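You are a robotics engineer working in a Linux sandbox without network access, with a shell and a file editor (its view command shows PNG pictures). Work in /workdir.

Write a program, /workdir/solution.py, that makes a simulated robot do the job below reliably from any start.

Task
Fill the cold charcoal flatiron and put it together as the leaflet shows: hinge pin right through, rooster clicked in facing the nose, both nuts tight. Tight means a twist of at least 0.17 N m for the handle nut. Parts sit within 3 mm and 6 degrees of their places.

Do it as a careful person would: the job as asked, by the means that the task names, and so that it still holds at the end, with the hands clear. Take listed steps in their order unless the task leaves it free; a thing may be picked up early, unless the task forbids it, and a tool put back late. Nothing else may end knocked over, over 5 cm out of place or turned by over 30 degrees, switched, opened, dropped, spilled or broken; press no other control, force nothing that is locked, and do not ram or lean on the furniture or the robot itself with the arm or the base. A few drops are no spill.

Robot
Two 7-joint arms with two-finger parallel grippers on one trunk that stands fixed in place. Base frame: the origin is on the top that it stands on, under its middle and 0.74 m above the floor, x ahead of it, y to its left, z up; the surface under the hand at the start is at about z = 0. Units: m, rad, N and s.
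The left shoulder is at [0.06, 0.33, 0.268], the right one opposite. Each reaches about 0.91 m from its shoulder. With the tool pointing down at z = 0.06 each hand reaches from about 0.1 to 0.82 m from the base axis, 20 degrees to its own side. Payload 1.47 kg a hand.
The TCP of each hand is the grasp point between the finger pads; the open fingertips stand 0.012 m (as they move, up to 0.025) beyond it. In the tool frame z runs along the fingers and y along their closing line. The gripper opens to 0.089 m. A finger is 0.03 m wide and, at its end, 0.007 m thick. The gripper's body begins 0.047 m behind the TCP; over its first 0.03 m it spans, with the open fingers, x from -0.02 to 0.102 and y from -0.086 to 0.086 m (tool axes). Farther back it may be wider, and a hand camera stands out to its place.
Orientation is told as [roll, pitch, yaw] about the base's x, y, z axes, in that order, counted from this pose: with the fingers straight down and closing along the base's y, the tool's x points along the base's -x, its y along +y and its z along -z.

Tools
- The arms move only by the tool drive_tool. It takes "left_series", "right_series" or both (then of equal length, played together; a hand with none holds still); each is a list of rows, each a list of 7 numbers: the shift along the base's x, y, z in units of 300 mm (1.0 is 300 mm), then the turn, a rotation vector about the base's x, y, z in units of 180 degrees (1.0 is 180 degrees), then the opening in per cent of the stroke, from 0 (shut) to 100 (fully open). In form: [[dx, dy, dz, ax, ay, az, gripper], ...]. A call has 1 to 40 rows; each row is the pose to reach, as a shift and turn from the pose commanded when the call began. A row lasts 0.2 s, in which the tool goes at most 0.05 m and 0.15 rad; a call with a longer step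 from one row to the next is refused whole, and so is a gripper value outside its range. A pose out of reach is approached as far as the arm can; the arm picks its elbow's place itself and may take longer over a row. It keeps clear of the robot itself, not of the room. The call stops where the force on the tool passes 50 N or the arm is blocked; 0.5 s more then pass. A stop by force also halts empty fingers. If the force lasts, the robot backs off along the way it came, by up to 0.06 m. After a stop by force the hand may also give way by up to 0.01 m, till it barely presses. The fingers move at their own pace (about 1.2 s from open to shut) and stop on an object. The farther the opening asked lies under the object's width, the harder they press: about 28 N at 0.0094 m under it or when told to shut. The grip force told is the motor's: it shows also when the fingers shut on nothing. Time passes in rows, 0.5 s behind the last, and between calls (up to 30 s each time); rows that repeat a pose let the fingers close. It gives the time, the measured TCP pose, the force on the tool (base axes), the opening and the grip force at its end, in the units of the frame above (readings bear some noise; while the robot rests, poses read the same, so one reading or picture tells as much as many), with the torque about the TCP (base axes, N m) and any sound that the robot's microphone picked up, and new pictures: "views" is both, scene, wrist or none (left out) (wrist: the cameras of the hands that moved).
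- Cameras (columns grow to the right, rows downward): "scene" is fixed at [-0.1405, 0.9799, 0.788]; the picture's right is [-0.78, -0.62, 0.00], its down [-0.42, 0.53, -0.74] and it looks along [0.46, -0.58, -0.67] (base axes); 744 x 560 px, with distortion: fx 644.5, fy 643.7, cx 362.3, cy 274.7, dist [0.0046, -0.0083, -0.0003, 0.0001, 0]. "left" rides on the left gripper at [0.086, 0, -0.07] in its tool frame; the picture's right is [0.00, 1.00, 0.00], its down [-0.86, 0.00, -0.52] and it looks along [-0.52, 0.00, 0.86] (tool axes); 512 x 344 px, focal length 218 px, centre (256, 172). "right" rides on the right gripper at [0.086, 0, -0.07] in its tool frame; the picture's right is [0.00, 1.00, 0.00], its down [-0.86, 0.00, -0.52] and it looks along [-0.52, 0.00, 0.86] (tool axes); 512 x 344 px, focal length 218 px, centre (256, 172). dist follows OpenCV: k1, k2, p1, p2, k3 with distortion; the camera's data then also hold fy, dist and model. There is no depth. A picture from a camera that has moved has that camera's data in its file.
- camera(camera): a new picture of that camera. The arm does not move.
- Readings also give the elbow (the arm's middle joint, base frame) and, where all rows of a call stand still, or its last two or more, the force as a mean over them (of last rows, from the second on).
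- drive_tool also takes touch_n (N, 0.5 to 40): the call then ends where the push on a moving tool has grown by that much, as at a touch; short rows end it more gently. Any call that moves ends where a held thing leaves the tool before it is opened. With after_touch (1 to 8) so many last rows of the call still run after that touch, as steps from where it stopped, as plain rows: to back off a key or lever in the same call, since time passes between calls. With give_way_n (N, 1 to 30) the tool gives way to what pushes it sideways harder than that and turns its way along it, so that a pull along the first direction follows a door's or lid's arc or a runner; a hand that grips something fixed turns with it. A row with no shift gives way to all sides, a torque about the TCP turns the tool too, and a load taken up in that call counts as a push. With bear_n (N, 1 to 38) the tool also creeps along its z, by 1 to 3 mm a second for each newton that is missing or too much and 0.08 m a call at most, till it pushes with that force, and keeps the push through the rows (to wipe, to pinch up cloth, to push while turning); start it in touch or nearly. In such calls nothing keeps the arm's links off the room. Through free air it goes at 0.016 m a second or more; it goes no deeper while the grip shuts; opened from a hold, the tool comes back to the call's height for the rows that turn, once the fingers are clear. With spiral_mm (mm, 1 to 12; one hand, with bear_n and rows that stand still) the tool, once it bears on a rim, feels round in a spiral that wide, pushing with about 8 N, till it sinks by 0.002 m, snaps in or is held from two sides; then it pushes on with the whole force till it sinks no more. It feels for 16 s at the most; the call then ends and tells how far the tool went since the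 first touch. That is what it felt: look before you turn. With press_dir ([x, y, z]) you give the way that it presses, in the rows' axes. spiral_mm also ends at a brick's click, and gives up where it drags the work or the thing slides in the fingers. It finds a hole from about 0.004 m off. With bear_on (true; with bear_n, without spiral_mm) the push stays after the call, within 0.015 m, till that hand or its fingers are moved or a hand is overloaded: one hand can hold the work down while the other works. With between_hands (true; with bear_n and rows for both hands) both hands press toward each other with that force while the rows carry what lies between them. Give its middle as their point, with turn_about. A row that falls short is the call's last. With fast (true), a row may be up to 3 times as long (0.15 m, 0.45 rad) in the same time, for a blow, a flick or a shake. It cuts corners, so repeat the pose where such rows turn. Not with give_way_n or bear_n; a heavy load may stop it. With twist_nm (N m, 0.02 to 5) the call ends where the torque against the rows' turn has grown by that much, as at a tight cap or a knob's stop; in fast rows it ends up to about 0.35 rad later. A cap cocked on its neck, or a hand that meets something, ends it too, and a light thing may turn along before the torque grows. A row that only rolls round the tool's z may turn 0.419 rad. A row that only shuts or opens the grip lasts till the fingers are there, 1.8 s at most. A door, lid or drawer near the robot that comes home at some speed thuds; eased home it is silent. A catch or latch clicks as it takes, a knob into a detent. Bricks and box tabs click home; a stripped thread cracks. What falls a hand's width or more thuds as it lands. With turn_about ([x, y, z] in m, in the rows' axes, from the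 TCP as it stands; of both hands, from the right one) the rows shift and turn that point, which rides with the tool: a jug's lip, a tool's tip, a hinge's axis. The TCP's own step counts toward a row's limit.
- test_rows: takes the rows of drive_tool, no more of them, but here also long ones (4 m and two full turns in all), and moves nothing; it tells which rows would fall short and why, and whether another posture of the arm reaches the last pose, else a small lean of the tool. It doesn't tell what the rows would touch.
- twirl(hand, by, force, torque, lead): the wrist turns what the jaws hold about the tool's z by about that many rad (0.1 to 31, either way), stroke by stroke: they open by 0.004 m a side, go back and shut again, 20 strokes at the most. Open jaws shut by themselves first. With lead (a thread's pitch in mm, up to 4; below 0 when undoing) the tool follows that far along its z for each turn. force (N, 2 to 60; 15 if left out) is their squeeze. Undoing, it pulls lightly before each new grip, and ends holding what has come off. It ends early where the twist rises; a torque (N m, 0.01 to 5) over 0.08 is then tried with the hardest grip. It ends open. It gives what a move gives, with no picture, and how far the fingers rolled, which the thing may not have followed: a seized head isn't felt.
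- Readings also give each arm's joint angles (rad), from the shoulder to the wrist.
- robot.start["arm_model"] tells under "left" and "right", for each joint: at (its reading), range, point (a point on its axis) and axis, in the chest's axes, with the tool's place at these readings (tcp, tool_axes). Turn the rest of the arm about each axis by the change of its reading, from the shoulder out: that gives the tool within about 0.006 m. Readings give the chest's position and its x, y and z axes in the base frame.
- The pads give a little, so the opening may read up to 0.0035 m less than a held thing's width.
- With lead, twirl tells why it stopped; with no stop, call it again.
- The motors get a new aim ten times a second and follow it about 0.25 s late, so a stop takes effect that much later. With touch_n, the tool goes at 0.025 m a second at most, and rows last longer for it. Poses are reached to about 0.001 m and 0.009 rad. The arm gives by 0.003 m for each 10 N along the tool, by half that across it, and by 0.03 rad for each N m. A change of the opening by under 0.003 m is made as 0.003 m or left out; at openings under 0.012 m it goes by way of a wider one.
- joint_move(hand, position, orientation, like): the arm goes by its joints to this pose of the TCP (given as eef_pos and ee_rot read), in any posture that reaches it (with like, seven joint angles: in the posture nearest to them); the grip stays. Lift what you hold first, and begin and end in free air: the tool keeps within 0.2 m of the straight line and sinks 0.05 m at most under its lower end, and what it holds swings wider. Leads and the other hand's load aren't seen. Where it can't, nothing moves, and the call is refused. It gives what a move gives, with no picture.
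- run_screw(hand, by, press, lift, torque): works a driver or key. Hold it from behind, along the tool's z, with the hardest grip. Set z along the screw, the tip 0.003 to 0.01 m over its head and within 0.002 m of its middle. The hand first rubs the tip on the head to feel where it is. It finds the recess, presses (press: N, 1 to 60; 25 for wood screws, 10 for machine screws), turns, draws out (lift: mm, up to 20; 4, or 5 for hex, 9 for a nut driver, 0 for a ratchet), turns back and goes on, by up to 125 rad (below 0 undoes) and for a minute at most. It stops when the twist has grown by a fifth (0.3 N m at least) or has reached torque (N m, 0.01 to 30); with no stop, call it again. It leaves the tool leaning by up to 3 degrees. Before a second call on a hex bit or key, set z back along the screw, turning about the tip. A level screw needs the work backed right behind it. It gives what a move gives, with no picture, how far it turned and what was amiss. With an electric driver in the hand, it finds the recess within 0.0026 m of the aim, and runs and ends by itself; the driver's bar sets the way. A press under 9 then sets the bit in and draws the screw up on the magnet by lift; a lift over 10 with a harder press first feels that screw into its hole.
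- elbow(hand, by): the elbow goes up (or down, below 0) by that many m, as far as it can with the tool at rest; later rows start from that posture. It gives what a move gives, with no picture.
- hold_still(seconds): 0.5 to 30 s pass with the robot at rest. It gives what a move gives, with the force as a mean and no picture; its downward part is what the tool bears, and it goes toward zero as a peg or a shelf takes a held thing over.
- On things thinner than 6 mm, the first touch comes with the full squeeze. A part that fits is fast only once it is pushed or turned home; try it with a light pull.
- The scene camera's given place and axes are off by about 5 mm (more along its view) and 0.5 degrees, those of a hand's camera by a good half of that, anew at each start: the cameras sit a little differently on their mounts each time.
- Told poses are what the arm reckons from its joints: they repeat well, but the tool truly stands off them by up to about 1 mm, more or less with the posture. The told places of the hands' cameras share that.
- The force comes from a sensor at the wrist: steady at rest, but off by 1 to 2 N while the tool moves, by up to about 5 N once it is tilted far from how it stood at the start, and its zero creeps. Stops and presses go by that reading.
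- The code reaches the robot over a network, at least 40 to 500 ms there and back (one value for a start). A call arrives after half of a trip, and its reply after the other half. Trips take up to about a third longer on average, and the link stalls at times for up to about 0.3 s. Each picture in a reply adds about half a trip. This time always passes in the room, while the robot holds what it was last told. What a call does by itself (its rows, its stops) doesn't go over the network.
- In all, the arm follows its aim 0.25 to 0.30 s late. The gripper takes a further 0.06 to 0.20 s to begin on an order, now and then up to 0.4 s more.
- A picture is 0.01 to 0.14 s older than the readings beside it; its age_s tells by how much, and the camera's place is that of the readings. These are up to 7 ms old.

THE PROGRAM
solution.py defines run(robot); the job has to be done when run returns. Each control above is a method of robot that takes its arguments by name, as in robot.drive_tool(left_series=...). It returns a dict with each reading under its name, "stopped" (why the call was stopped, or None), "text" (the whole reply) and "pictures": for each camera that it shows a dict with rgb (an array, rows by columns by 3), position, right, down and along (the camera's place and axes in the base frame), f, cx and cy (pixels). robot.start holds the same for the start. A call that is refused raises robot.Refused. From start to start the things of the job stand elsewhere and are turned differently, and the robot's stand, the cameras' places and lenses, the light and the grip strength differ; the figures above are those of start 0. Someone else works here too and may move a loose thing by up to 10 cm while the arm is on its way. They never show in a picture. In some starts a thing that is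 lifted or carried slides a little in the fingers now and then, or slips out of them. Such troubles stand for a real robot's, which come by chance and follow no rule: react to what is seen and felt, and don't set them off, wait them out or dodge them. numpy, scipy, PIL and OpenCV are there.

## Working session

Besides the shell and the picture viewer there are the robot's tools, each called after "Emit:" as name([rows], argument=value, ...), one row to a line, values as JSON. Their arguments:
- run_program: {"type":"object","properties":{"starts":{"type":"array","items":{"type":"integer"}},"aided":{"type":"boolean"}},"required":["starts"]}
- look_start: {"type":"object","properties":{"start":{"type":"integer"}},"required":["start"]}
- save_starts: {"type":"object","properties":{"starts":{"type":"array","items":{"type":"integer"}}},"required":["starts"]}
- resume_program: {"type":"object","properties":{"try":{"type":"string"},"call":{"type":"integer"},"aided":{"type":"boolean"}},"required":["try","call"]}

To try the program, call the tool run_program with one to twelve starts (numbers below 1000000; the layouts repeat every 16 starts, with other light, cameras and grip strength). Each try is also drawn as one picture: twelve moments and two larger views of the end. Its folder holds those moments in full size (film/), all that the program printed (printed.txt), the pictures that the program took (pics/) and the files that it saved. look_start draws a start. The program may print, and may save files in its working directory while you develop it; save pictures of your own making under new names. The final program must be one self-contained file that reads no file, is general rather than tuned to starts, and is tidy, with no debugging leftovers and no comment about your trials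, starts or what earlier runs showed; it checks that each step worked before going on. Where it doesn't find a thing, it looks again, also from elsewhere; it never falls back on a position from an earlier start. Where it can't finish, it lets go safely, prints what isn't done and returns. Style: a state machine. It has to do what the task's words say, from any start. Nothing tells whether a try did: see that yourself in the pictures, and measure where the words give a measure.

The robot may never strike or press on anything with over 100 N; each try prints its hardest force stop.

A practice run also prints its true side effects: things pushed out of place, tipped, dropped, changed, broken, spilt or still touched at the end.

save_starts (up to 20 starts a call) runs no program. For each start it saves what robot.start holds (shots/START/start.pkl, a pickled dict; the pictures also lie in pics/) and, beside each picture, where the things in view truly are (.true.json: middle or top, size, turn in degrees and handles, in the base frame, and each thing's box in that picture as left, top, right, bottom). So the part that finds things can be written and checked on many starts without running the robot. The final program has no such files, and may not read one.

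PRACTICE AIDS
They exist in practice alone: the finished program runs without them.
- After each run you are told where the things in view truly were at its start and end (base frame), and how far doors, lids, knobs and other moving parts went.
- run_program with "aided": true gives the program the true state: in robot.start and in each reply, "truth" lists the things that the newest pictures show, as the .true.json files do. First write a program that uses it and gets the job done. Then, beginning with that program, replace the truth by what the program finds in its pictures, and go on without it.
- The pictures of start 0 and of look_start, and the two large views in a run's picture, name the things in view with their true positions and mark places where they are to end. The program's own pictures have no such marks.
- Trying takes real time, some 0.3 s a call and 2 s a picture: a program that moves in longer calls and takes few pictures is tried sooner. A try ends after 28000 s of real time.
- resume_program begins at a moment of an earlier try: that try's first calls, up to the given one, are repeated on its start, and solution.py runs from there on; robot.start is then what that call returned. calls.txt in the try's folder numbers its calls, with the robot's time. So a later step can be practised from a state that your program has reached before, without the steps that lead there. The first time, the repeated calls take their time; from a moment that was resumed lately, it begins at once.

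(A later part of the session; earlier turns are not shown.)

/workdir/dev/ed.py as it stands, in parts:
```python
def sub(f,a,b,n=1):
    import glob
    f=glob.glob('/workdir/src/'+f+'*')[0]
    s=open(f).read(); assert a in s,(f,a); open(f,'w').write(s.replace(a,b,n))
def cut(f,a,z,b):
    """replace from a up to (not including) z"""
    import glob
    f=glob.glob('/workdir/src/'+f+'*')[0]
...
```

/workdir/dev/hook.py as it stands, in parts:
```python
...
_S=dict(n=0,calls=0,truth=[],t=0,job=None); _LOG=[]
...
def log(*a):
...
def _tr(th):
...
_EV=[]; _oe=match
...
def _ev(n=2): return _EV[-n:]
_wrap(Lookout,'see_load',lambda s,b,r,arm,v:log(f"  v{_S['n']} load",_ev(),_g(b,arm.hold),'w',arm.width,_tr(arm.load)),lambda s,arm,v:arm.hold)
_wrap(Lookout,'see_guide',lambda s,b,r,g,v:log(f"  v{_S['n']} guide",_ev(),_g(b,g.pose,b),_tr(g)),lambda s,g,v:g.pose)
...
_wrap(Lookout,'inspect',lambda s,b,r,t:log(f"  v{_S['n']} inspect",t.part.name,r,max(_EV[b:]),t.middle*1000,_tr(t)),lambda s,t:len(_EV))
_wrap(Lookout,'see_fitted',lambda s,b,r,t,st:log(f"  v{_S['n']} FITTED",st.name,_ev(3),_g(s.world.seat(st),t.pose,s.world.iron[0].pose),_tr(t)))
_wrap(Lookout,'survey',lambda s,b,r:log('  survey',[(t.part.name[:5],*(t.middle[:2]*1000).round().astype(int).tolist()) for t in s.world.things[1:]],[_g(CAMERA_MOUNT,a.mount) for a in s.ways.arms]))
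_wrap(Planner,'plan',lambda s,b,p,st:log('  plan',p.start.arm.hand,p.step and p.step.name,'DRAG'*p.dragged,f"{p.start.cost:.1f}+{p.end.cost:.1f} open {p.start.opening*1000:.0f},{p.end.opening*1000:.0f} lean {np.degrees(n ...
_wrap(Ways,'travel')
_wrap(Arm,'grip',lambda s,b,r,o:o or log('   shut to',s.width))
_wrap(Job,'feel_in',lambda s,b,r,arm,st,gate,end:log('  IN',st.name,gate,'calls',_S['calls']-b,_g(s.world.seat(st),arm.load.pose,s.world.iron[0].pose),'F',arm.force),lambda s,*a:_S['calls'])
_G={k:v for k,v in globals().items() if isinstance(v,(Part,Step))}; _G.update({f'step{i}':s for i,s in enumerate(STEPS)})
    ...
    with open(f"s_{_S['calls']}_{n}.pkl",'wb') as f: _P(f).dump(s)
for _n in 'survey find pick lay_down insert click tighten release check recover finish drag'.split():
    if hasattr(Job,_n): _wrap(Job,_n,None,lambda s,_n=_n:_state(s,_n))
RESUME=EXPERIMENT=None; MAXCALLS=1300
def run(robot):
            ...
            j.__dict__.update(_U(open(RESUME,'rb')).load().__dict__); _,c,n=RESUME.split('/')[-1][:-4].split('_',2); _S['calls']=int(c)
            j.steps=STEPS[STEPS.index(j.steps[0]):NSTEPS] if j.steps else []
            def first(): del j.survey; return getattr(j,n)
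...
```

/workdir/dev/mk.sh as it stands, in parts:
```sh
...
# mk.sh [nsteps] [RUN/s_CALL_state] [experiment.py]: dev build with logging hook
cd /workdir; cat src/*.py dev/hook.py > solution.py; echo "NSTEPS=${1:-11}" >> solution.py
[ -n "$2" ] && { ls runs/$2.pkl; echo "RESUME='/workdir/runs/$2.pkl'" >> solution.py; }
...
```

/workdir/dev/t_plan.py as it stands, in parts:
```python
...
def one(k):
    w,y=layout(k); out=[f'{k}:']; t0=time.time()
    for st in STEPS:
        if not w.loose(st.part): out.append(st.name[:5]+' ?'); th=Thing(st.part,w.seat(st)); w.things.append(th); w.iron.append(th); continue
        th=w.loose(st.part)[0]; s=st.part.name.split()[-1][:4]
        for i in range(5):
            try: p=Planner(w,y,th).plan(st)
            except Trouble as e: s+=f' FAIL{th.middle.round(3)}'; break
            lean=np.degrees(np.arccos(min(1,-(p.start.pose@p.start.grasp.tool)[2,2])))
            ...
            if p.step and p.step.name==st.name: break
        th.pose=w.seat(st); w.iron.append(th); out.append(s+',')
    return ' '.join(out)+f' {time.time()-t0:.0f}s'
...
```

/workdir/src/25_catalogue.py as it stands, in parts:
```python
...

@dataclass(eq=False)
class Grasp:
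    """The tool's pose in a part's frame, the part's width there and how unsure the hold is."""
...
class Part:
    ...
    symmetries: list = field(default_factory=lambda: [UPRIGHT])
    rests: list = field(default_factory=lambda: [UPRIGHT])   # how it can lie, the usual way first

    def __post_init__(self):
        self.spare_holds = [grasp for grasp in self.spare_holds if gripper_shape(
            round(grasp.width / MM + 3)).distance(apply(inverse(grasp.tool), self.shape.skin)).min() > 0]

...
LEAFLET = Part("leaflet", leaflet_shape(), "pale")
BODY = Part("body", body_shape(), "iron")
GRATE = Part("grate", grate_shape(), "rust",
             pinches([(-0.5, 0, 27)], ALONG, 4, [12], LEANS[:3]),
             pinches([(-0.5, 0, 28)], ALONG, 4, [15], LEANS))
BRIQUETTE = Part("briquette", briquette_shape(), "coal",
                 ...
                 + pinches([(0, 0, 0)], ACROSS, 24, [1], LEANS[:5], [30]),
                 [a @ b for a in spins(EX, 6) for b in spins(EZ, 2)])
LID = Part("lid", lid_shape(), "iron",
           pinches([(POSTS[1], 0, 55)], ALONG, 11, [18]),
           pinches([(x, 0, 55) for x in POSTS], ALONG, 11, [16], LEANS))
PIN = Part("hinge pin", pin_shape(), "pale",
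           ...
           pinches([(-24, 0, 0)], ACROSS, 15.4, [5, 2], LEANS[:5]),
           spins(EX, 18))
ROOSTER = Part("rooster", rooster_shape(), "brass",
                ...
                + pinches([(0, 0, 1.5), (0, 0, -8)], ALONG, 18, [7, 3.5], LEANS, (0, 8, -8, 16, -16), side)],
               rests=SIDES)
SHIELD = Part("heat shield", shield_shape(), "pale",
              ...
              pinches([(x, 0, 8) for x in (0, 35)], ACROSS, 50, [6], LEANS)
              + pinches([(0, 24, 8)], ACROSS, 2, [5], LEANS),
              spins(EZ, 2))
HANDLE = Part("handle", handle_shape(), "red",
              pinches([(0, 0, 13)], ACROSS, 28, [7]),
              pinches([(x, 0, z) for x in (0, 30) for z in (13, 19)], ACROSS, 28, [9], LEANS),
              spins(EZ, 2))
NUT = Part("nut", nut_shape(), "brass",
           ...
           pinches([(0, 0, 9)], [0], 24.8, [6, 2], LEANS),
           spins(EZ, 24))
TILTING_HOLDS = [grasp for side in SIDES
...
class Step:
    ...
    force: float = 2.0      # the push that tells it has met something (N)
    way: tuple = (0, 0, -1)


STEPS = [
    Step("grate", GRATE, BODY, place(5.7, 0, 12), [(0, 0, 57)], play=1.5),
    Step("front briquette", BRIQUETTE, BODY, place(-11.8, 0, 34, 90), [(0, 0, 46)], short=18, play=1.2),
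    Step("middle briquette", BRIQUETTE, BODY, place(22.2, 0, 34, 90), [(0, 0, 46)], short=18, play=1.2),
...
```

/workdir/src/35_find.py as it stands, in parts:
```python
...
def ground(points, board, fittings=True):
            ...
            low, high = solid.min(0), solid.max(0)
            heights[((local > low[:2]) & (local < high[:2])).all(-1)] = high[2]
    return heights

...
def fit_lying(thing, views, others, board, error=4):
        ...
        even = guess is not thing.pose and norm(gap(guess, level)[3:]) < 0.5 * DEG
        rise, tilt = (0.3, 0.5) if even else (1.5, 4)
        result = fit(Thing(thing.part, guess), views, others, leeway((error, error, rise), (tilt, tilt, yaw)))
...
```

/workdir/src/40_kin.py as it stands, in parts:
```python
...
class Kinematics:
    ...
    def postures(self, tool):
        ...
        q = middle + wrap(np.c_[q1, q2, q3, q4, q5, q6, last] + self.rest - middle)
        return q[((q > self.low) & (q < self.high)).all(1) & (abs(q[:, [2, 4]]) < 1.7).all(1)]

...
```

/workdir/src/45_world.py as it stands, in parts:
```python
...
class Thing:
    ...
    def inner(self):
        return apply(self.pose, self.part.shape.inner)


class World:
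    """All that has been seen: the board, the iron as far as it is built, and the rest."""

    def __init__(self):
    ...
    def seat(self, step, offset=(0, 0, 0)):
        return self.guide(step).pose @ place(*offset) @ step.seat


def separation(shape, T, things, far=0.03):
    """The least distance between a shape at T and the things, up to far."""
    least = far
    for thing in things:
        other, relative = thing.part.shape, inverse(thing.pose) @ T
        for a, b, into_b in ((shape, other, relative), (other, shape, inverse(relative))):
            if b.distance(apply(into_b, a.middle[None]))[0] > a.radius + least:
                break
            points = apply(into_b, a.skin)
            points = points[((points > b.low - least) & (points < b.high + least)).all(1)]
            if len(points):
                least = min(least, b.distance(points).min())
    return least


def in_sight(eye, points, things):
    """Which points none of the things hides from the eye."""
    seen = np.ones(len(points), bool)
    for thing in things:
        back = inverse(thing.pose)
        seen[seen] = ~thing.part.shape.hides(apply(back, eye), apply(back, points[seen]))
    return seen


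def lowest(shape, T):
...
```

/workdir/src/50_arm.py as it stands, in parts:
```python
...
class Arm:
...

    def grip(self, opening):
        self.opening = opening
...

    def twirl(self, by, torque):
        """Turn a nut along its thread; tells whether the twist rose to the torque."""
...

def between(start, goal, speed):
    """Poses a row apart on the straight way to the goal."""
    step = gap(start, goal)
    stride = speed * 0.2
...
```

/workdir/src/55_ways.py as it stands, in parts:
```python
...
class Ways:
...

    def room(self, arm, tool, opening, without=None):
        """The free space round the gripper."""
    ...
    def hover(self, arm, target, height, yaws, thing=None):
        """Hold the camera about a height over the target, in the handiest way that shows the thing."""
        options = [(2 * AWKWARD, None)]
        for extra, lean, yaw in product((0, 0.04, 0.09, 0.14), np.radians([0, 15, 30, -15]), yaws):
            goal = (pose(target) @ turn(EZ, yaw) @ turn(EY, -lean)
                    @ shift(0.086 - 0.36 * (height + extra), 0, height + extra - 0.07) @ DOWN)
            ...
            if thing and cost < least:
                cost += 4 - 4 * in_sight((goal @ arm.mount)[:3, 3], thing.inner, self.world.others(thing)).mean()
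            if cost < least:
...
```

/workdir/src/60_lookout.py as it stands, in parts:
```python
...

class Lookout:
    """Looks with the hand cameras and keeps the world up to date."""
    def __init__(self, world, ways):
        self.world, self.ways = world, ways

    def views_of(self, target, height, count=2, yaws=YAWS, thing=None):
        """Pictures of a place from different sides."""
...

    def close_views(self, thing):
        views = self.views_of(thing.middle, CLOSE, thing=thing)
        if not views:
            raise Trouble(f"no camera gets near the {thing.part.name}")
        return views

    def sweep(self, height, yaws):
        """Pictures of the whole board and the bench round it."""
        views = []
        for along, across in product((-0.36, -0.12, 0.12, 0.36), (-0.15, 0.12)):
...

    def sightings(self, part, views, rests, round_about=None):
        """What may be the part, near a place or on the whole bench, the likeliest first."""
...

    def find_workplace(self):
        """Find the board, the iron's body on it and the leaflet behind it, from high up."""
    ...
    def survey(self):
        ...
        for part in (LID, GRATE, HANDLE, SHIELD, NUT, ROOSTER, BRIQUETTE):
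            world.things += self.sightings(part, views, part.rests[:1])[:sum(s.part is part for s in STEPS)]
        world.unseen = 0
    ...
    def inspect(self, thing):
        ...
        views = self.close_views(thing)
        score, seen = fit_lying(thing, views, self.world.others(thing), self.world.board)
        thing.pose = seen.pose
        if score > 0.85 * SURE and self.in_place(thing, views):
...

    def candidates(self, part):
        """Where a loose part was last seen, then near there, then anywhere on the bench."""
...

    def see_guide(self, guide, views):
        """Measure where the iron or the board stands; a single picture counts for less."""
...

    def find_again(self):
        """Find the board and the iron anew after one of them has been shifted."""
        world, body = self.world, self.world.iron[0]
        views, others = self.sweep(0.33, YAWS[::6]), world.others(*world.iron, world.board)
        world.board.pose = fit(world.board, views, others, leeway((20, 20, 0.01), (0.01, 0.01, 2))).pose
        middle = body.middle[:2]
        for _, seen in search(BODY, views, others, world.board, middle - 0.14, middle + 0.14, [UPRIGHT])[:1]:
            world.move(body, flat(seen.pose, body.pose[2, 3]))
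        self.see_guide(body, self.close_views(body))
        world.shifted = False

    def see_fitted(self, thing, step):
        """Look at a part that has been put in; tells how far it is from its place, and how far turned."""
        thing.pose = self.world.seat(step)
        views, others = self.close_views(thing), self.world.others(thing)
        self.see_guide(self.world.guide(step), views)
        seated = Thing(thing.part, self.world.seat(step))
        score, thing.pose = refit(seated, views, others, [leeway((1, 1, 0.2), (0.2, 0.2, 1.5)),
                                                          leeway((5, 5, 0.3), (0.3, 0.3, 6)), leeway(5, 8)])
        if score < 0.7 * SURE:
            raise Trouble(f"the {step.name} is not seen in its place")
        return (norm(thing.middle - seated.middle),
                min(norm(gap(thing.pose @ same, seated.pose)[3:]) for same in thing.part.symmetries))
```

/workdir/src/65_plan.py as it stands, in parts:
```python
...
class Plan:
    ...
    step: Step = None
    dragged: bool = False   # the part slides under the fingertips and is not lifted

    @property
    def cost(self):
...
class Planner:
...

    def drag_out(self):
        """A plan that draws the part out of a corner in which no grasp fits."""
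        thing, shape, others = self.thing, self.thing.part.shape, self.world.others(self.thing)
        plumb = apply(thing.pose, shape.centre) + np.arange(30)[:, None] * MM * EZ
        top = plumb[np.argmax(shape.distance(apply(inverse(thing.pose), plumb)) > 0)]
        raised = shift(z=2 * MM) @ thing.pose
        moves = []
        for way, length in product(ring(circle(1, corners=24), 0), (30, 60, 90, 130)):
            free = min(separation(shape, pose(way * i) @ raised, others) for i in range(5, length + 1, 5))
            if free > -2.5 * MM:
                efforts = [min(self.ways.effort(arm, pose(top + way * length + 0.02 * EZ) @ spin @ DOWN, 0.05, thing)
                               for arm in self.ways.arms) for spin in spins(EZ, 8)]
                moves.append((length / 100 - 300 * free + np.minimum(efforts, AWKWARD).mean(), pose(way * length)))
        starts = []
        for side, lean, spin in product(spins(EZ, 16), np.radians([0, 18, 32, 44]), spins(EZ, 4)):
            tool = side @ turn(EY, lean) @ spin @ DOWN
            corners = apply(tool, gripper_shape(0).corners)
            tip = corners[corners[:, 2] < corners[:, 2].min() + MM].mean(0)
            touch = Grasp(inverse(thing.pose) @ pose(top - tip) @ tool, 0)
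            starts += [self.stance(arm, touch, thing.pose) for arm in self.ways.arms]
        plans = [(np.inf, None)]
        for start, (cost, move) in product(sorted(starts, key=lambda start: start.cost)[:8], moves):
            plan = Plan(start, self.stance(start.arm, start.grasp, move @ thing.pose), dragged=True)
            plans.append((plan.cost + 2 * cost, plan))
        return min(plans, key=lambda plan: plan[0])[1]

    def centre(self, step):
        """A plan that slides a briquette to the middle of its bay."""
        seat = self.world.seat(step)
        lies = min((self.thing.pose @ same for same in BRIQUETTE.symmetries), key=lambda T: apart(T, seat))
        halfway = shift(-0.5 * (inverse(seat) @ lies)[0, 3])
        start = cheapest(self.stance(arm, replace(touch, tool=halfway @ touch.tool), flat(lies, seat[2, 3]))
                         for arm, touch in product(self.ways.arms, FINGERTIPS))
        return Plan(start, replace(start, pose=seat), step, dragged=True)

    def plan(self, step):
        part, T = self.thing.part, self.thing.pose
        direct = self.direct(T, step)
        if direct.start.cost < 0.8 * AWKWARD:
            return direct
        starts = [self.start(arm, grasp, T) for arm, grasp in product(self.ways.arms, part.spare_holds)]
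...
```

```bash
cd /workdir && cp -r src /tmp/src_ctx4 && python - <<'E'
import sys; sys.path.insert(0,'dev')
from ed import *
# --- catalogue
sub('25','''   # how it can lie, the usual way first
''','''   # how it can lie, the usual way first
    slip: tuple = (0.5, 2, 0.4)     # how far it may slide aside (mm), swing and spin (degrees) in the fingers
    top: float = None               # the level (mm) at which another part can come to lie on it
''')
sub('25','BODY = Part("body", body_shape(), "iron")','BODY = Part("body", body_shape(), "iron", top=62)')
sub('25','''ALONG, 4, [15], LEANS))''','''ALONG, 4, [15], LEANS), slip=(0.5, 1.5, 0.4), top=10)''')
sub('25','''for b in spins(EZ, 2)])''','''for b in spins(EZ, 2)], slip=(0.3, 0.5, 0.4), top=12)''')
sub('25','''ALONG, 11, [16], LEANS))''','''ALONG, 11, [16], LEANS), slip=(0.5, 3, 3), top=11)''')
sub('25','''           spins(EX, 18))''','''           spins(EX, 18), [turn(EY, 6.3 * DEG)], slip=(1, 6, 0.4))''')
sub('25','rests=SIDES)','rests=SIDES, slip=(3, 5, 0.4))')
sub('25','''ACROSS, 2, [5], LEANS),
              spins(EZ, 2))''','''ACROSS, 2, [5], LEANS),
              spins(EZ, 2), top=2)''')
sub('25','''[9], LEANS),
              spins(EZ, 2))''','''[9], LEANS),
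              spins(EZ, 2), top=22)''')
sub('25','spins(EZ, 24))','spins(EZ, 24), slip=(0.5, 0.5, 0.4))')
sub('25','''    way: tuple = (0, 0, -1)
''','''    way: tuple = (0, 0, -1)

    def depth(self, gate):
        """How far it is from a gate to the seat."""
        return -np.dot(gate, self.way) * MM
''')
# --- find
sub('35','= high[2]\n','= high[2] + board.pose[2, 3]\n')
sub('35','rise, tilt = (0.3, 0.5) if even else (1.5, 4)','rise, tilt = (0.3, 0.5) if even else (4, 10) if board and board.pose[2, 3] > 5 * MM else (1.5, 4)')
# --- kin
sub('40','''        return q[((q > self.low) & (q < self.high)).all(1) & (abs(q[:, [2, 4]]) < 1.7).all(1)]''','''        return q[((q > self.low) & (q < self.high)).all(1) & (abs(q[:, 2:5]) < (1.7, FOLD_LIMIT, 1.7)).all(1)]''')
sub('00','BENCH =','FOLD_LIMIT = 3.07       # the elbow bends no farther than this\nBENCH =')
# --- world
sub('45','''place(*offset) @ step.seat
''','''place(*offset) @ step.seat

    def misfit(self, thing, step):
        """How far a thing is off a step's way in, how much of that way is left, and how it is turned."""
        seat = self.seat(step)
        way = self.guide(step).pose[:3, :3] @ step.way
        off = apply(seat, thing.part.shape.middle) - thing.middle
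        return norm(off - way * (off @ way)), off @ way, gap(thing.likest(seat), seat)[3:]

    def beside_iron(self, point):
        """How far a point is from the iron's outline, seen from above."""
        body = self.iron[0]
        return body.part.shape.distance(apply(inverse(body.pose), [point]) * (1, 1, 0) + 6 * MM * EZ)[0]

    def on_iron(self, thing):
        return self.beside_iron(thing.middle) < 0.03 and lowest(thing.part.shape, thing.pose) > BOARD_TOP + 7 * MM

    def decks(self):
        """The levels on the iron where a part can come to lie, as copies of the board."""
        levels = {round(thing.pose[2, 3] + thing.part.top * MM, 3) for thing in self.iron if thing.part.top}
        return [Thing(BOARD, shift(z=level - BOARD_TOP) @ self.board.pose) for level in sorted(levels)]

    def floor(self, thing):
        """The board, or the deck on which a thing lies."""
        foot = lowest(thing.part.shape, thing.pose) - BOARD_TOP + 5 * MM
        return [self.board, *(deck for deck in self.decks() if self.on_iron(thing) and deck.pose[2, 3] < foot)][-1]
''')
sub('45','''self.part.shape.inner)
''','''self.part.shape.inner)

    def likest(self, T):
        """Of the poses that look like the thing's own, the one that is turned most like T."""
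        return min((self.pose @ same for same in self.part.symmetries), key=lambda own: norm(gap(own, T)[3:]))
''')
# --- arm
sub('50','''    def grip(self''','''    def withdraw(self, goal):
        """Draw the hand back; where the arm is folded up too far for that, it stretches a little first."""
        for _ in range(3):
            if self.line(goal, 0.04) or self.reply["stopped"]:
                break
            outward = 0.012 * unit(self.tool[:3, 3] * (1, 1, 0) - self.kinematics.shoulder * (1, 1, -0.3))
            self.slide(outward, 0.015, touch_n=6)
            goal = pose(2 * outward) @ goal
        self.haven = None

    def grip(self''')
cut('50','    def twirl','\n\ndef between','''    def twirl(self, by):
        """Turn a nut down its thread; tells whether it has got tight."""
        self.note(self.robot.twirl(hand=self.hand, by=by, force=20, torque=NUT_TORQUE, lead=THREAD_PITCH))
        self.aim = self.tool
        return "torque asked" in str(self.reply["stopped"])
''')
# --- lookout
cut('60','    def close_views','    def sweep','''    def close_views(self, thing):
        """Two close pictures of a thing; after each miss they are taken from other sides."""
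        yaws = np.roll(YAWS, 4 * self.misses)[:4] if self.misses else YAWS
        views = self.views_of(thing.middle, CLOSE, 2, yaws, thing) or self.views_of(thing.middle, CLOSE, thing=thing)
        if not views:
            raise Trouble(f"no camera gets near the {thing.part.name}")
        return views

''')
sub('60','''        self.world, self.ways = world, ways
''','''        self.world, self.ways = world, ways
        self.misses = 0
''')
cut('60','    def sightings','    def find_workplace','''    def sightings(self, part, views, rests, round_about=None, deck=None):
        """What may be the part, near a place or on the whole bench, with the evidence for it."""
        board = self.world.board
        corners = apply(board.pose, [(x, y, 0) for x in (-0.52, 0.5) for y in (-0.3, 0.36)])[:, :2]
        if deck:
            corners = apply(self.world.iron[0].pose, BODY.shape.corners)[:, :2]
        elif round_about is not None:
            corners = round_about[:2] + np.array([[-0.14], [0.14]])
        found = search(part, views, self.world.things, deck or board, corners.min(0), corners.max(0), rests)
        return [(score, thing) for score, thing in found if score > 0.6 * SURE]

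''')
sub('60','''            world.things += self.sightings(part, views, part.rests[:1])[:sum(s.part is part for s in STEPS)]''','''            world.things += likeliest(self.sightings(part, views, part.rests[:1]), sum(s.part is part for s in STEPS))''')
sub('60','''class Lookout:''','''def likeliest(sightings, count):
    return [thing for _, thing in sorted(sightings, key=lambda sighting: -sighting[0])[:count]]


class Lookout:''')
sub('60','self.world.others(thing), self.world.board)\n        thing.pose','self.world.others(thing), self.world.floor(thing))\n        thing.pose')
cut('60','    def candidates','    def see_guide','''    def candidates(self, part, last):
        """Where a loose part was last seen, then near there, then anywhere on the bench or the iron."""
        world = self.world
        for thing in sorted(world.loose(part), key=lambda thing: thing is not last):
            spot = thing.middle * (1, 1, 0)
            yield thing
            views = self.views_of(spot, 0.29, 3 if world.beside_iron(spot) < 0.1 else 2)
            decks = world.decks() if world.beside_iron(spot) < 0.05 else []
            yield from likeliest(sum((self.sightings(part, views, part.rests, spot, d) for d in [None, *decks]), []), 2)
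        self.misses += 1
        views = self.sweep((0.24, 0.3)[self.misses % 2], np.roll(YAWS, 3 * self.misses)[::6])
        views += self.views_of(world.iron[0].middle, 0.24, 3)
        yield from likeliest(sum((self.sightings(part, views, part.rests, None, d) for d in [None, *world.decks()]), []), 3)

    def locate(self, part, last):
        for thing in self.candidates(part, last):
            self.world.things = self.world.others(thing) + [thing]
            if self.inspect(thing):
                return thing
        raise Trouble(f"no loose {part.name} is to be seen")

    def see_load(self, arm, view):
        """Measure how the load sits in the fingers; it may have swung or slid down between the pads."""
        load, others = arm.load, self.world.others(arm.load)
        aside, swing, spin = load.part.slip
        skin = apply(arm.hold, load.part.shape.skin)
        distances = gripper_shape(round(arm.width / MM)).distance(skin)
        pads = arm.tool @ pose(skin[distances < distances.min() + MM].mean(0) * (1, 0, 1))
        spreads = [leeway((1.2, 0.5, 0.1), (0.4, swing / 4, spin)), leeway((1.2, 0.5, 0.3), (0.4, swing, spin)),
                   leeway((aside, 0.5, 4.5), (0.4, swing, spin))]
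        score, seen = refit(load, [view], others, spreads, pads)
        for drop in (0.012, 0.022) if score < 1.2 * SURE else ():
            other_score, lower = refit(Thing(load.part, shift(z=-drop) @ load.pose), [view], others, spreads[2:], pads)
            if other_score > score + 0.12:
                score, seen = other_score, lower
        if score < 0.7 * SURE:
            raise Trouble(f"the {load.part.name} does not sit in the fingers as it should")
        load.pose, arm.hold = seen, inverse(arm.tool) @ seen

''')
cut('60','    def find_again',None,'''    def find_again(self):
        """Find the board and the iron anew after one of them has been shifted."""
        world = self.world
        guide = [thing for thing in world.iron if thing.part in (BODY, LID)][-1]
        views, others = self.sweep(0.33, YAWS[::6]), world.others(*world.iron, world.board)
        world.board.pose = fit(world.board, views, others, leeway((20, 20, 0.01), (0.01, 0.01, 2))).pose
        deck, middle = Thing(BOARD, shift(z=guide.pose[2, 3] - BOARD_TOP) @ world.board.pose), guide.middle[:2]
        for _, seen in search(guide.part, views, others, deck, middle - 0.12, middle + 0.12, [UPRIGHT])[:1]:
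            world.move(guide, flat(seen.pose, 0) @ inverse(flat(guide.pose, 0)) @ guide.pose)
        self.see_guide(guide, self.views_of(guide.middle, 0.24) or views[:2])
        world.shifted = False

    def see_fitted(self, thing, step, felt_home):
        """Look for a part in its seat, or on the way there unless it was felt to go home."""
        views, others = self.close_views(Thing(thing.part, self.world.seat(step))), self.world.others(thing)
        self.see_guide(self.world.guide(step), views)
        spreads = [leeway((1, 1, 0.2), (0.2, 0.2, 1.5)), leeway((5, 5, 0.3), (0.3, 0.3, 6)), leeway(5, 8)]
        score, seen = refit(Thing(thing.part, self.world.seat(step)), views, others, spreads)
        if not (felt_home and score > SURE):
            fits = [fit(Thing(thing.part, self.world.seat(step, np.multiply(step.way, -left / MM))), views, others, spread)
                    for left in np.arange(0, step.depth(step.gates[0]), 6 * MM) for spread in (leeway(2, 2), spreads[2])]
            score, seen = max(((evidence(each, views, others), each.pose) for each in fits), key=lambda each: each[0])
            if score < (0.6 if felt_home else 1) * SURE:
                return False
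        thing.pose = seen
        return True
''')
# --- plan
sub('65','''not lifted
''','''not lifted
    begun: bool = False     # the part is already on its way in
''')
cut('65','    def drag_out',None,'''    def drag_out(self):
        """A plan that draws the part out of a corner, if there is any."""
        thing, shape, others = self.thing, self.thing.part.shape, self.world.others(self.thing)
        plumb = apply(thing.pose, shape.centre) + np.arange(30)[:, None] * MM * EZ
        top = plumb[np.argmax(shape.distance(apply(inverse(thing.pose), plumb)) > 0)]
        raised = shift(z=2 * MM) @ thing.pose

        def cramp(point):
            efforts = [[self.ways.effort(arm, pose(point + 0.02 * EZ) @ spin @ DOWN, 0.05, thing)
                        for arm in self.ways.arms] for spin in spins(EZ, 8)]
            return np.minimum(np.min(efforts, 1), AWKWARD).mean() + 15 * max(0, CORNER - self.ways.from_shoulder(point))

        moves = []
        for way, length in product(ring(circle(1, corners=36), 0), (30, 60, 90, 130, 180)):
            free = min(separation(shape, pose(way * i) @ raised, others, 3 * MM) for i in range(5, length + 1, 5))
            if free > -2.5 * MM:
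                moves.append((length / 150 - 300 * free + 2 * cramp(top + way * length), way * length))
        starts = []
        for side, lean, spin in product(spins(EZ, 24), np.radians([0, 18, 30, 40, 50]), spins(EZ, 8)):
            tool = side @ turn(EY, lean) @ spin @ DOWN
            corners = apply(tool, gripper_shape(0).corners)
            tip = corners[corners[:, 2] < corners[:, 2].min() + MM].mean(0)
            touch = Grasp(inverse(thing.pose) @ pose(top - tip) @ tool, 0)
            starts += [self.stance(arm, touch, thing.pose) for arm in self.ways.arms]
        plans = [(np.inf, None)]
        for start, (cost, move) in product(sorted(starts, key=lambda start: start.cost)[:10], moves):
            if start.cost + 2 * cost < min(cost for cost, _ in plans):
                stances = [self.stance(start.arm, start.grasp, pose(move * i / 3) @ thing.pose) for i in (1, 2, 3)]
                plans.append((start.cost + max(stance.cost for stance in stances) + 2 * cost,
                              Plan(start, stances[-1], dragged=True)))
        return min(plans, key=lambda plan: plan[0])[1]

    def centre(self, step):
        """A plan that slides a briquette to the middle of its bay."""
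        height = self.thing.middle[2]
        seat = flat(self.world.seat(step), height)
        lies = flat(self.thing.likest(seat), height)
        halfway = shift(-0.5 * np.clip((inverse(seat) @ lies)[0, 3], -0.016, 0.016))
        start = cheapest(self.stance(arm, replace(touch, tool=halfway @ touch.tool), lies)
                         for arm, touch in product(self.ways.arms, FINGERTIPS))
        return Plan(start, replace(start, pose=seat), step, dragged=True)

    def go_on(self, step):
        """A plan that takes hold of a part which has stuck on its way in."""
        return replace(self.direct(self.thing.pose, step), begun=True)

    def plan(self, step):
        part, T = self.thing.part, self.thing.pose
        direct = self.direct(T, step)
        if direct.start.cost < 0.8 * AWKWARD:
            return direct
        starts = [self.start(arm, grasp, T) for arm, grasp in product(self.ways.arms, part.spare_holds)]
        starts = sorted((start for start in starts if start.cost + 1 < direct.start.cost), key=lambda start: start.cost)
        plans = (self.lay_out(start, step) for start in starts[:4])
        plan = next((plan for plan in plans if plan), direct)
        if plan.start.cost > 1.5 * AWKWARD and sum(apart(T, earlier, 0) < 0.1 for earlier in self.tried) < 5:
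            return self.drag_out() or plan
        return plan
''')
sub('65','''@dataclass(eq=False)
class Stance''','''CORNER = 0.2    # this near to a shoulder's column, the arm is cramped


@dataclass(eq=False)
class Stance''')
sub('55','''    def room(self''','''    def from_shoulder(self, point):
        return min(norm((point - arm.kinematics.shoulder)[:2]) for arm in self.arms)

    def room(self''')
sub('55','thing.inner, self.world.others(thing)).mean()','thing.inner, obstacles).mean()')
sub('55','''        options = [(2 * AWKWARD, None)]
''','''        options = [(2 * AWKWARD, None)]
        obstacles = [other for other in self.world.things if thing and other.part is not thing.part]
''')
E
cat > src/70_job.py <<'E'


# --------------------------------------------------------------------------
# The job as a state machine
# --------------------------------------------------------------------------

TRIES = 12      # for each step
CREEP = 0.007   # m a second, where a part may meet its seat
STROKE = 2.3    # rad by which a nut is turned in one go
FEELING = np.r_[[(0, 0)], circle(1, corners=6), circle(2, corners=12), circle(3, corners=16)]


def standoff(part, grasp):
    """How far the tool has to draw back for its fingertips to be clear of the part."""
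    depth = fingertip(grasp.width) - apply(inverse(grasp.tool), part.shape.corners)[:, 2].min()
    return float(np.clip(depth + 15 * MM, 0.035, 0.085))


class Job:
    """Each state does one thing and returns the next state; any Trouble leads to recover.

    survey -> clear -> find -> choose -> pick -> lift -> insert [-> click | tighten] -> release -> find
                                                      -> lay_down -> release -> find
                                      -> drag -> clear
                                      -> advance -> find | finish
    """

    def __init__(self, robot):
        self.robot, self.world = robot, World()
        self.ways = Ways(robot, self.world)
        self.lookout = Lookout(self.world, self.ways)
        self.steps = STEPS + [step for step in STEPS if step.part in (PIN, ROOSTER)]    # these get a last look
        self.fitted, self.cornered = {}, []
        self.thing = self.plan = None
        self.felt_home = False      # the part has gone in all the way, has clicked or has got tight
        self.troubles, self.tried = 0, []

    def run(self):
        state = self.survey
        while state:
            try:
                state = state()
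            except (Trouble, self.robot.Refused) as trouble:
                print(f"{state.__name__}: {trouble}")
                self.troubles += 1
                state = self.recover if self.troubles < TRIES and self.lookout.misses < 4 else self.finish

    def survey(self):
        self.lookout.survey()
        self.cornered = [thing for thing in self.world.things
                         if thing.part.holds and self.ways.from_shoulder(thing.middle) < CORNER]
        return self.clear

    def clear(self):
        """While the iron is still low, draw out what lies where no grasp fits."""
        while self.cornered:
            self.thing = self.cornered.pop()
            step = next(step for step in STEPS if step.part is self.thing.part)
            if self.planner().plan(step).dragged and self.lookout.inspect(self.thing):
                self.plan = self.planner().plan(step)
                if self.plan.dragged and len(self.tried) < TRIES // 3:
                    self.cornered.append(self.thing)
                    return self.drag
        return self.find

    def planner(self):
        return Planner(self.world, self.ways, self.thing, self.tried)

    def find(self):
        """Look for the step's part: on the iron if it was last there, else wherever it lies."""
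        step, thing = self.steps[0], self.thing
        if self.world.shifted:
            self.lookout.find_again()
        if not (thing in self.world.loose(step.part) and self.world.on_iron(thing)
                and self.lookout.see_fitted(thing, step, self.felt_home)):
            self.felt_home = False
            self.thing = self.lookout.locate(step.part, thing)
        return self.choose

    def choose(self):
        """Judge whether the step is done, and if it is not, how to go about it."""
        thing, part, on_iron = self.thing, self.thing.part, self.world.on_iron(self.thing)
        if on_iron and part in (BRIQUETTE, NUT):
            self.steps.sort(key=lambda step: self.world.misfit(thing, step)[0] if step.part is part else np.inf)
        step = self.steps[0]
        aside, left, turned = self.world.misfit(thing, step)
        error = max(np.hypot(aside, left) / (3 * MM), norm(turned) / (6 * DEG))     # in shares of what is allowed
        fussy = part is BRIQUETTE and len(self.tried) < TRIES // 2
        if error < (0.55 if fussy else 0.9) and (self.felt_home or part not in (ROOSTER, NUT)):
            return self.advance
        if len(self.tried) >= TRIES:
            return self.finish
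        if part is BRIQUETTE and on_iron and left < 0.03:
            self.plan = self.planner().centre(step)
        elif on_iron and aside < 6 * MM and norm(turned[:2] if part is ROOSTER else turned) < 20 * DEG:
            self.plan = self.planner().go_on(step)
        else:
            self.plan = self.planner().plan(step)
        if self.plan.cost == np.inf:
            self.lookout.misses += 1
            raise Trouble(f"the {part.name} cannot be grasped where it lies")
        return self.drag if self.plan.dragged else self.pick

    def advance(self):
        self.world.iron.append(self.thing)
        self.fitted[self.steps.pop(0)] = self.thing
        self.troubles, self.tried, self.lookout.misses = 0, [], 0
        if not self.steps:
            return self.finish
        self.thing = self.fitted.get(self.steps[0])
        self.felt_home = self.thing is not None
        self.world.iron = [thing for thing in self.world.iron if thing is not self.thing]
        return self.find

    def approach(self, opening):
        """Bring the fingers up to the thing, make sure that it is still there, and tell where they belong."""
        thing, arm, grasp = self.thing, self.plan.start.arm, self.plan.start.grasp
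        tool = self.plan.start.pose @ grasp.tool
        relative = inverse(thing.pose) @ tool
        self.tried.append(tool)
        arm.grip(opening)
        self.ways.travel(arm, tool @ shift(z=-standoff(thing.part, grasp)), tool)
        if not self.lookout.in_place(thing, [arm.look()]):
            raise Trouble(f"the {thing.part.name} is not where it was")
        return thing.pose @ relative

    def drag(self):
        """Press lightly on the thing's top and slide it along."""
        start, arm = self.plan.start, self.plan.start.arm
        tool = self.approach(start.grasp.width)
        move = self.plan.end.pose @ start.grasp.tool @ inverse(tool)
        if not arm.can_follow([tool, *between(tool, move @ tool, 0.05), shift(z=6 * MM) @ move @ tool]):
            raise Trouble(f"the arm has no room to slide the {self.thing.part.name}")
        if arm.steer(shift(z=6 * MM) @ tool, 0.018, touch_n=3):
            arm.slide(-12 * MM * EZ, CREEP, touch_n=2)
        arm.slide(-1.5 * MM * EZ, 0.01)
        goal = move @ arm.aim
        # Going too far and back again leaves the grate, which a briquette drags along, in its middle.
        if arm.line(pose(1.8 * MM * unit((goal - arm.aim)[:3, 3])) @ goal, 0.01, touch_n=9):
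            arm.line(goal, 0.005)
        self.thing.pose = self.plan.end.pose
        arm.slide(6 * MM * EZ, 0.04)
        arm.withdraw(arm.aim @ shift(z=-0.03))
        return self.clear

    def pick(self):
        thing, start = self.thing, self.plan.start
        arm, grasp = start.arm, start.grasp
        tool = self.approach(start.opening)
        self.felt_home = False
        if not arm.steer(tool, 0.018, touch_n=3.5):
            if apart(arm.tool, tool) > 3 * MM:
                raise Trouble(f"the fingers met something on their way to the {thing.part.name}")
            arm.slide(1.5 * MM * EZ, 0.02)
        arm.grip(0)
        if abs(arm.width - grasp.width) > 2.8 * MM:
            arm.grip(start.opening)
            raise Trouble(f"the fingers did not close on the {thing.part.name}")
        off_centre = (inverse(arm.tool) @ tool)[:3, 3] * (1, 0, 1)
        arm.load, arm.hold = thing, pose(off_centre) @ inverse(grasp.tool)
        thing.pose = arm.tool @ arm.hold
        return self.fastening(self.lift) if self.plan.begun else self.lift

    def fastening(self, otherwise):
        return {ROOSTER: self.click, NUT: self.tighten}.get(self.thing.part, otherwise)

    def lift(self):
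        """Lift the load free, or draw it back the way it has come in."""
        arm, thing, step = self.plan.start.arm, self.thing, self.plan.step
        if self.plan.begun:
            goals = [self.world.seat(step, gate) @ inverse(arm.hold) for gate in step.gates[::-1]
                     if step.depth(gate) > self.world.misfit(thing, step)[1]]
        else:
            sunk = max(-lowest(each.part.shape, DOWN @ each.pose) for each in self.world.iron) - lowest(
                thing.part.shape, thing.pose) if self.world.on_iron(thing) else 0
            goals = [shift(z=max(0.03, sunk + 0.01)) @ arm.aim]
        if not all(arm.line(goal, 0.025, touch_n=12) for goal in goals) and arm.reply["stopped"]:
            arm.load = None
            arm.grip(self.plan.start.opening)
            raise Trouble(f"the {thing.part.name} does not come free")
        self.lookout.see_load(arm, arm.look())
        return self.insert if step else self.lay_down

    def lay_down(self):
        arm, spot = self.plan.end.arm, self.plan.end.pose
        self.ways.travel(arm, shift(z=0.03) @ spot @ inverse(arm.hold), spot @ inverse(arm.hold))
        arm.line(shift(z=-6 * MM) @ spot @ inverse(arm.hold), 0.01, touch_n=3)
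        return self.release

    def insert(self):
        arm, step = self.plan.end.arm, self.plan.step
        self.ways.travel(arm, shift(z=0.02) @ self.world.seat(step, step.gates[0]) @ inverse(arm.hold),
                         self.world.seat(step) @ inverse(arm.hold))
        for gate, end in zip(step.gates, [*map(step.depth, step.gates[1:]), step.short * MM]):
            if not any(self.feel_in(arm, step, gate, end, count) for count in (3, 7, 15)):
                raise Trouble(f"the {step.part.name} does not go in")
        return self.release if step.guide is BOARD else self.fastening(self.release)

    def line_up(self, arm, step, gate):
        """Hold the load at a gate, going by pictures that show both it and its guide."""
        for _ in range(4):
            view = arm.look()
            self.lookout.see_load(arm, view)
            self.lookout.see_guide(self.world.guide(step), [view])
            tool = self.world.seat(step, gate) @ inverse(arm.hold)
            if apart(arm.tool, tool) < 1.2 * MM:
                return
            arm.steer(tool, 0.015, touch_n=4)

    def feel_in(self, arm, step, gate, end, count):
        """Move the load on from a gate; where it catches, try a little aside. Tells whether it went in."""
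        self.line_up(arm, step, gate)
        lined_up = self.world.seat(step, gate) @ inverse(arm.hold)
        axes = self.world.guide(step).pose[:3, :3]
        way = axes @ step.way
        sideways = np.array([np.cross(way, axes[:, 0]), axes[:, 0]])

        def gone():
            return (arm.tool - lined_up)[:3, 3] @ way

        spots, hint, calm = list(FEELING * step.play * MM), np.zeros(2), arm.force
        for _ in range(count):
            aside = spots.pop(np.argmin([norm(spot - hint) + 0.3 * norm(spot) for spot in spots]))
            arm.steer(pose(way * gone() + aside @ sideways) @ lined_up, 0.01)
            arm.slide(way * (step.depth(gate) - gone() - end + 1.5 * MM), CREEP, touch_n=step.force)
            if step.depth(gate) - gone() < end + 2.5 * MM:
                return True
            pushed = sideways @ (arm.force - calm)
            hint = aside + unit(pushed) * step.play * MM if norm(pushed) > 0.9 else 0.5 * hint
            arm.slide(-2.5 * MM * way, 0.02)
        arm.steer(lined_up, 0.015)
        return False

    def click(self):
        """Press the rooster home; if it is not heard to snap in, try it with a light pull."""
        arm, snapped = self.plan.end.arm, False
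        if self.plan.begun:
            arm.steer(pose(self.thing.pose[:3, 3], self.world.seat(self.plan.step)) @ inverse(arm.hold), 0.03)
        top = arm.aim
        while not snapped and arm.force[2] < 42 and (top - arm.aim)[2, 3] < 0.024 and arm.slide(-2 * MM * EZ, 0.005):
            snapped = "snap" in arm.reply["text"]
        arm.slide(EZ * (arm.tool - arm.aim)[2, 3], 0.02)
        if not snapped:
            if arm.slide(6 * MM * EZ, 0.003, touch_n=2.5):
                raise Trouble("the rooster has not clicked in")
            arm.slide(-MM * EZ, 0.01)
        return self.release

    def tighten(self):
        """Run the nut down its stud till it is tight, in strokes that keep the camera off the robot."""
        arm, stud = self.plan.end.arm, self.thing.pose[:3, 3]
        arm.load = None
        spot = np.r_[stud[:2], self.world.seat(self.plan.step)[2, 3] + 5.5 * MM + fingertip(arm.width)]
        outward = unit((spot - arm.kinematics.shoulder) * (1, 1, 0))

        def cost(stroke):
            return sum(self.ways.effort(arm, T, 0.034, self.thing) for T in stroke) - stroke[1][:3, 0] @ outward

        wound_up = min(([pose(spot) @ turn(EZ, yaw - share * STROKE) @ DOWN for share in (0, 0.5, 1)]
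                        for yaw in YAWS), key=cost)[0]
        for _ in range(26):
            arm.grip(0.034)
            arm.steer(wound_up, 0.1)
            if arm.twirl(STROKE):
                return self.release
        arm.grip(0.034)
        raise Trouble("the nut does not get tight")

    def release(self):
        end, step = self.plan.end, self.plan.step
        end.arm.load = None
        end.arm.grip(end.opening)
        if step:
            self.thing.pose, self.felt_home = self.world.seat(step), True
        end.arm.withdraw(end.arm.aim @ shift(z=-standoff(self.thing.part, end.grasp)))
        return self.find

    def recover(self):
        """Back out into free air, lay down what is held, and begin the step anew."""
        for arm in self.ways.arms:
            if arm.haven is not None:
                arm.withdraw(pose(arm.haven[:3, 3], arm.aim))
            if arm.load:
                start = self.plan.start
                aloft = self.world.on_iron(Thing(arm.load.part, start.pose))
                self.plan = aloft and self.planner().lay_out(start, self.steps[0]) or Plan(start, start)
                return self.lay_down
        return self.survey if self.world.unseen else self.clear

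    def finish(self):
        """Set down what is still held, take the hands away and tell what is not done."""
        for arm in self.ways.arms:
            try:
                if arm.load:
                    arm.slide(-EZ * arm.tool[2, 3], 0.015, touch_n=3)
                    arm.load = None
                    arm.grip(arm.width + 6 * MM)
                    arm.withdraw(arm.aim @ shift(z=-0.06))
                self.ways.park(arm)
            except (Trouble, self.robot.Refused) as trouble:
                print(f"the {arm.hand} arm is not parked: {trouble}")
        undone = ", ".join(dict.fromkeys(step.name for step in self.steps))
        print(f"not done: {undone}" if undone else "the iron is put together")


def run(robot):
    Job(robot).run()
E
python - <<'E'
s=open('/workdir/dev/hook.py').read()
s=s.replace("""lambda s,b,r,t,st:log(f"  v{_S['n']} FITTED",st.name,_ev(3),""","""lambda s,b,r,t,st,h:log(f"  v{_S['n']} FITTED",st.name,r,_EV[b+2:b+5],len(_EV)-b>5 and max(_EV[b+5:]),""").replace("s.world.iron[0].pose),_tr(t)))\n_wrap(Lookout,'survey'","s.world.iron[0].pose),_tr(t)),lambda s,*a:len(_EV))\n_wrap(Lookout,'survey'")
s=s.replace("""load",_ev(),""","""load",_ev(3),""")
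s=s.replace("_wrap(Planner,'plan',lambda s,b,p,st:log(","_wrap(Planner,'plan',lambda s,b,p,st:p.start.arm and log(")
s=s.replace("lambda s,b,r,arm,st,gate,end:log('  IN',st.name,gate,'calls',_S['calls']-b,","lambda s,b,r,arm,st,gate,end,c:log('  IN' if r else '  NOTIN',st.name,gate,'calls',_S['calls']-_S['lu'],")
s=s.replace("_wrap(Ways,'travel')","_wrap(Ways,'travel'); _wrap(Job,'line_up',lambda *a:_S.update(lu=_S['calls']))\n_wrap(Arm,'twirl',lambda s,b,r,by:log('    tw',s.posture.round(2).tolist(),(s.tool[:3,3]*1000)))")
s=s.replace("'survey find pick lay_down insert click tighten release check recover finish drag'","'survey clear find choose pick lift lay_down insert click tighten release recover finish drag'")
s=s.replace("j.steps=STEPS[STEPS.index(j.steps[0]):NSTEPS] if j.steps else []","j.steps=j.steps if NSTEPS>11 else [x for x in j.steps if STEPS.index(x)<NSTEPS]").replace("MAXCALLS=1300","MAXCALLS=1600")
open('/workdir/dev/hook.py','w').write(s)
s=open('/workdir/dev/t_plan.py').read()
s=s.replace("""    for st in STEPS:
        if not""","""    for th in [t for t in w.things if t.part.holds and y.from_shoulder(t.middle)<CORNER]:
        for i in range(4):
            p=Planner(w,y,th).plan(next(s for s in STEPS if s.part is th.part))
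            if not p.dragged: break
            out.append(f'[{th.part.name} {p.start.cost:.0f}D{p.end.cost:.0f}{((p.end.pose-th.pose)[:2,3]*1000).round()}]'); th.pose=p.end.pose
    for st in STEPS:
        if not""",1).replace("""            try: p=Planner(w,y,th).plan(st)
            except Trouble as e:""","""            p=Planner(w,y,th).plan(st)
            if p.cost==np.inf:""").replace("out.append(s+',')","out+=[s+',']*(len(s)>10+5*(st.part is ROOSTER) or 'R' in s)")
open('/workdir/dev/t_plan.py','w').write(s)
E
sed -i 's/NSTEPS=${1:-11}/NSTEPS=${1:-13}/' dev/mk.sh; sed -i 's/RELEASE\\|CHECK\\|RECOVER/RELEASE\\|CHOOSE\\|RECOVER\\| LIFT \\| CLEAR /' dev/L; dev/mk.sh && time python dev/t_plan.py
```

```text
built
0: briq L0~0@15 L0>2, roos L2~1@16 L1>3 L0>0, 10s
1: grat L0~0@15 L0>0, roos L0~0@0 L1>3 L0>1, nut L1~0@15 L0>0, 19s
2: briq L3~1@42 L0>3, 7s
3: shie L0~0@0 L0>1, 6s
4: roos L2~3@20 L1>3 L0>1, 11s
5: briq L0~0@15 L0>3, lid R0>1, roos L0~0@0 L1>2 L0>0, shie L0~0@0 L0>0, 18s
6: [rooster 1D1[  -0. -180.]] 17s
7: shie L0~0@0 L0>0, 5s
8: briq L0~0@15 L0>7, roos L1~0@15 L1>2 L0>1, 13s
9: [briquette 1D1[  -0. -180.]] briq R0>2, briq L0~1@20 L0>3, hand R0D0@0[-15. -26.] L1>0, 36s
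10: briq L1~1@30 L0>4, roos L0~0@0 L1>3 L0>1, nut L0~1@9 L0>0, 16s
11: briq L2~1@30 L0>2, 7s
12: briq L1~0@19 L0>4, briq L1~1@30 L0>4, shie L0~0@0 L0>1, 16s
13: briq L1~1@30 L0>4, roos L1~1@13 L1>3 L0>1, 11s
14: briq L1~0@15 L0>3, nut R1~0@15 L0>0, 13s
15: grat R1>0, briq L1~1@30 L0>4, roos L0~0@0 L1>3 L0>0, hand R0>1, nut R0>0, nut R0~1@3 R0>0, 16s
real	1m57.074s
user	3m44.511s
sys	0m0.268s
```

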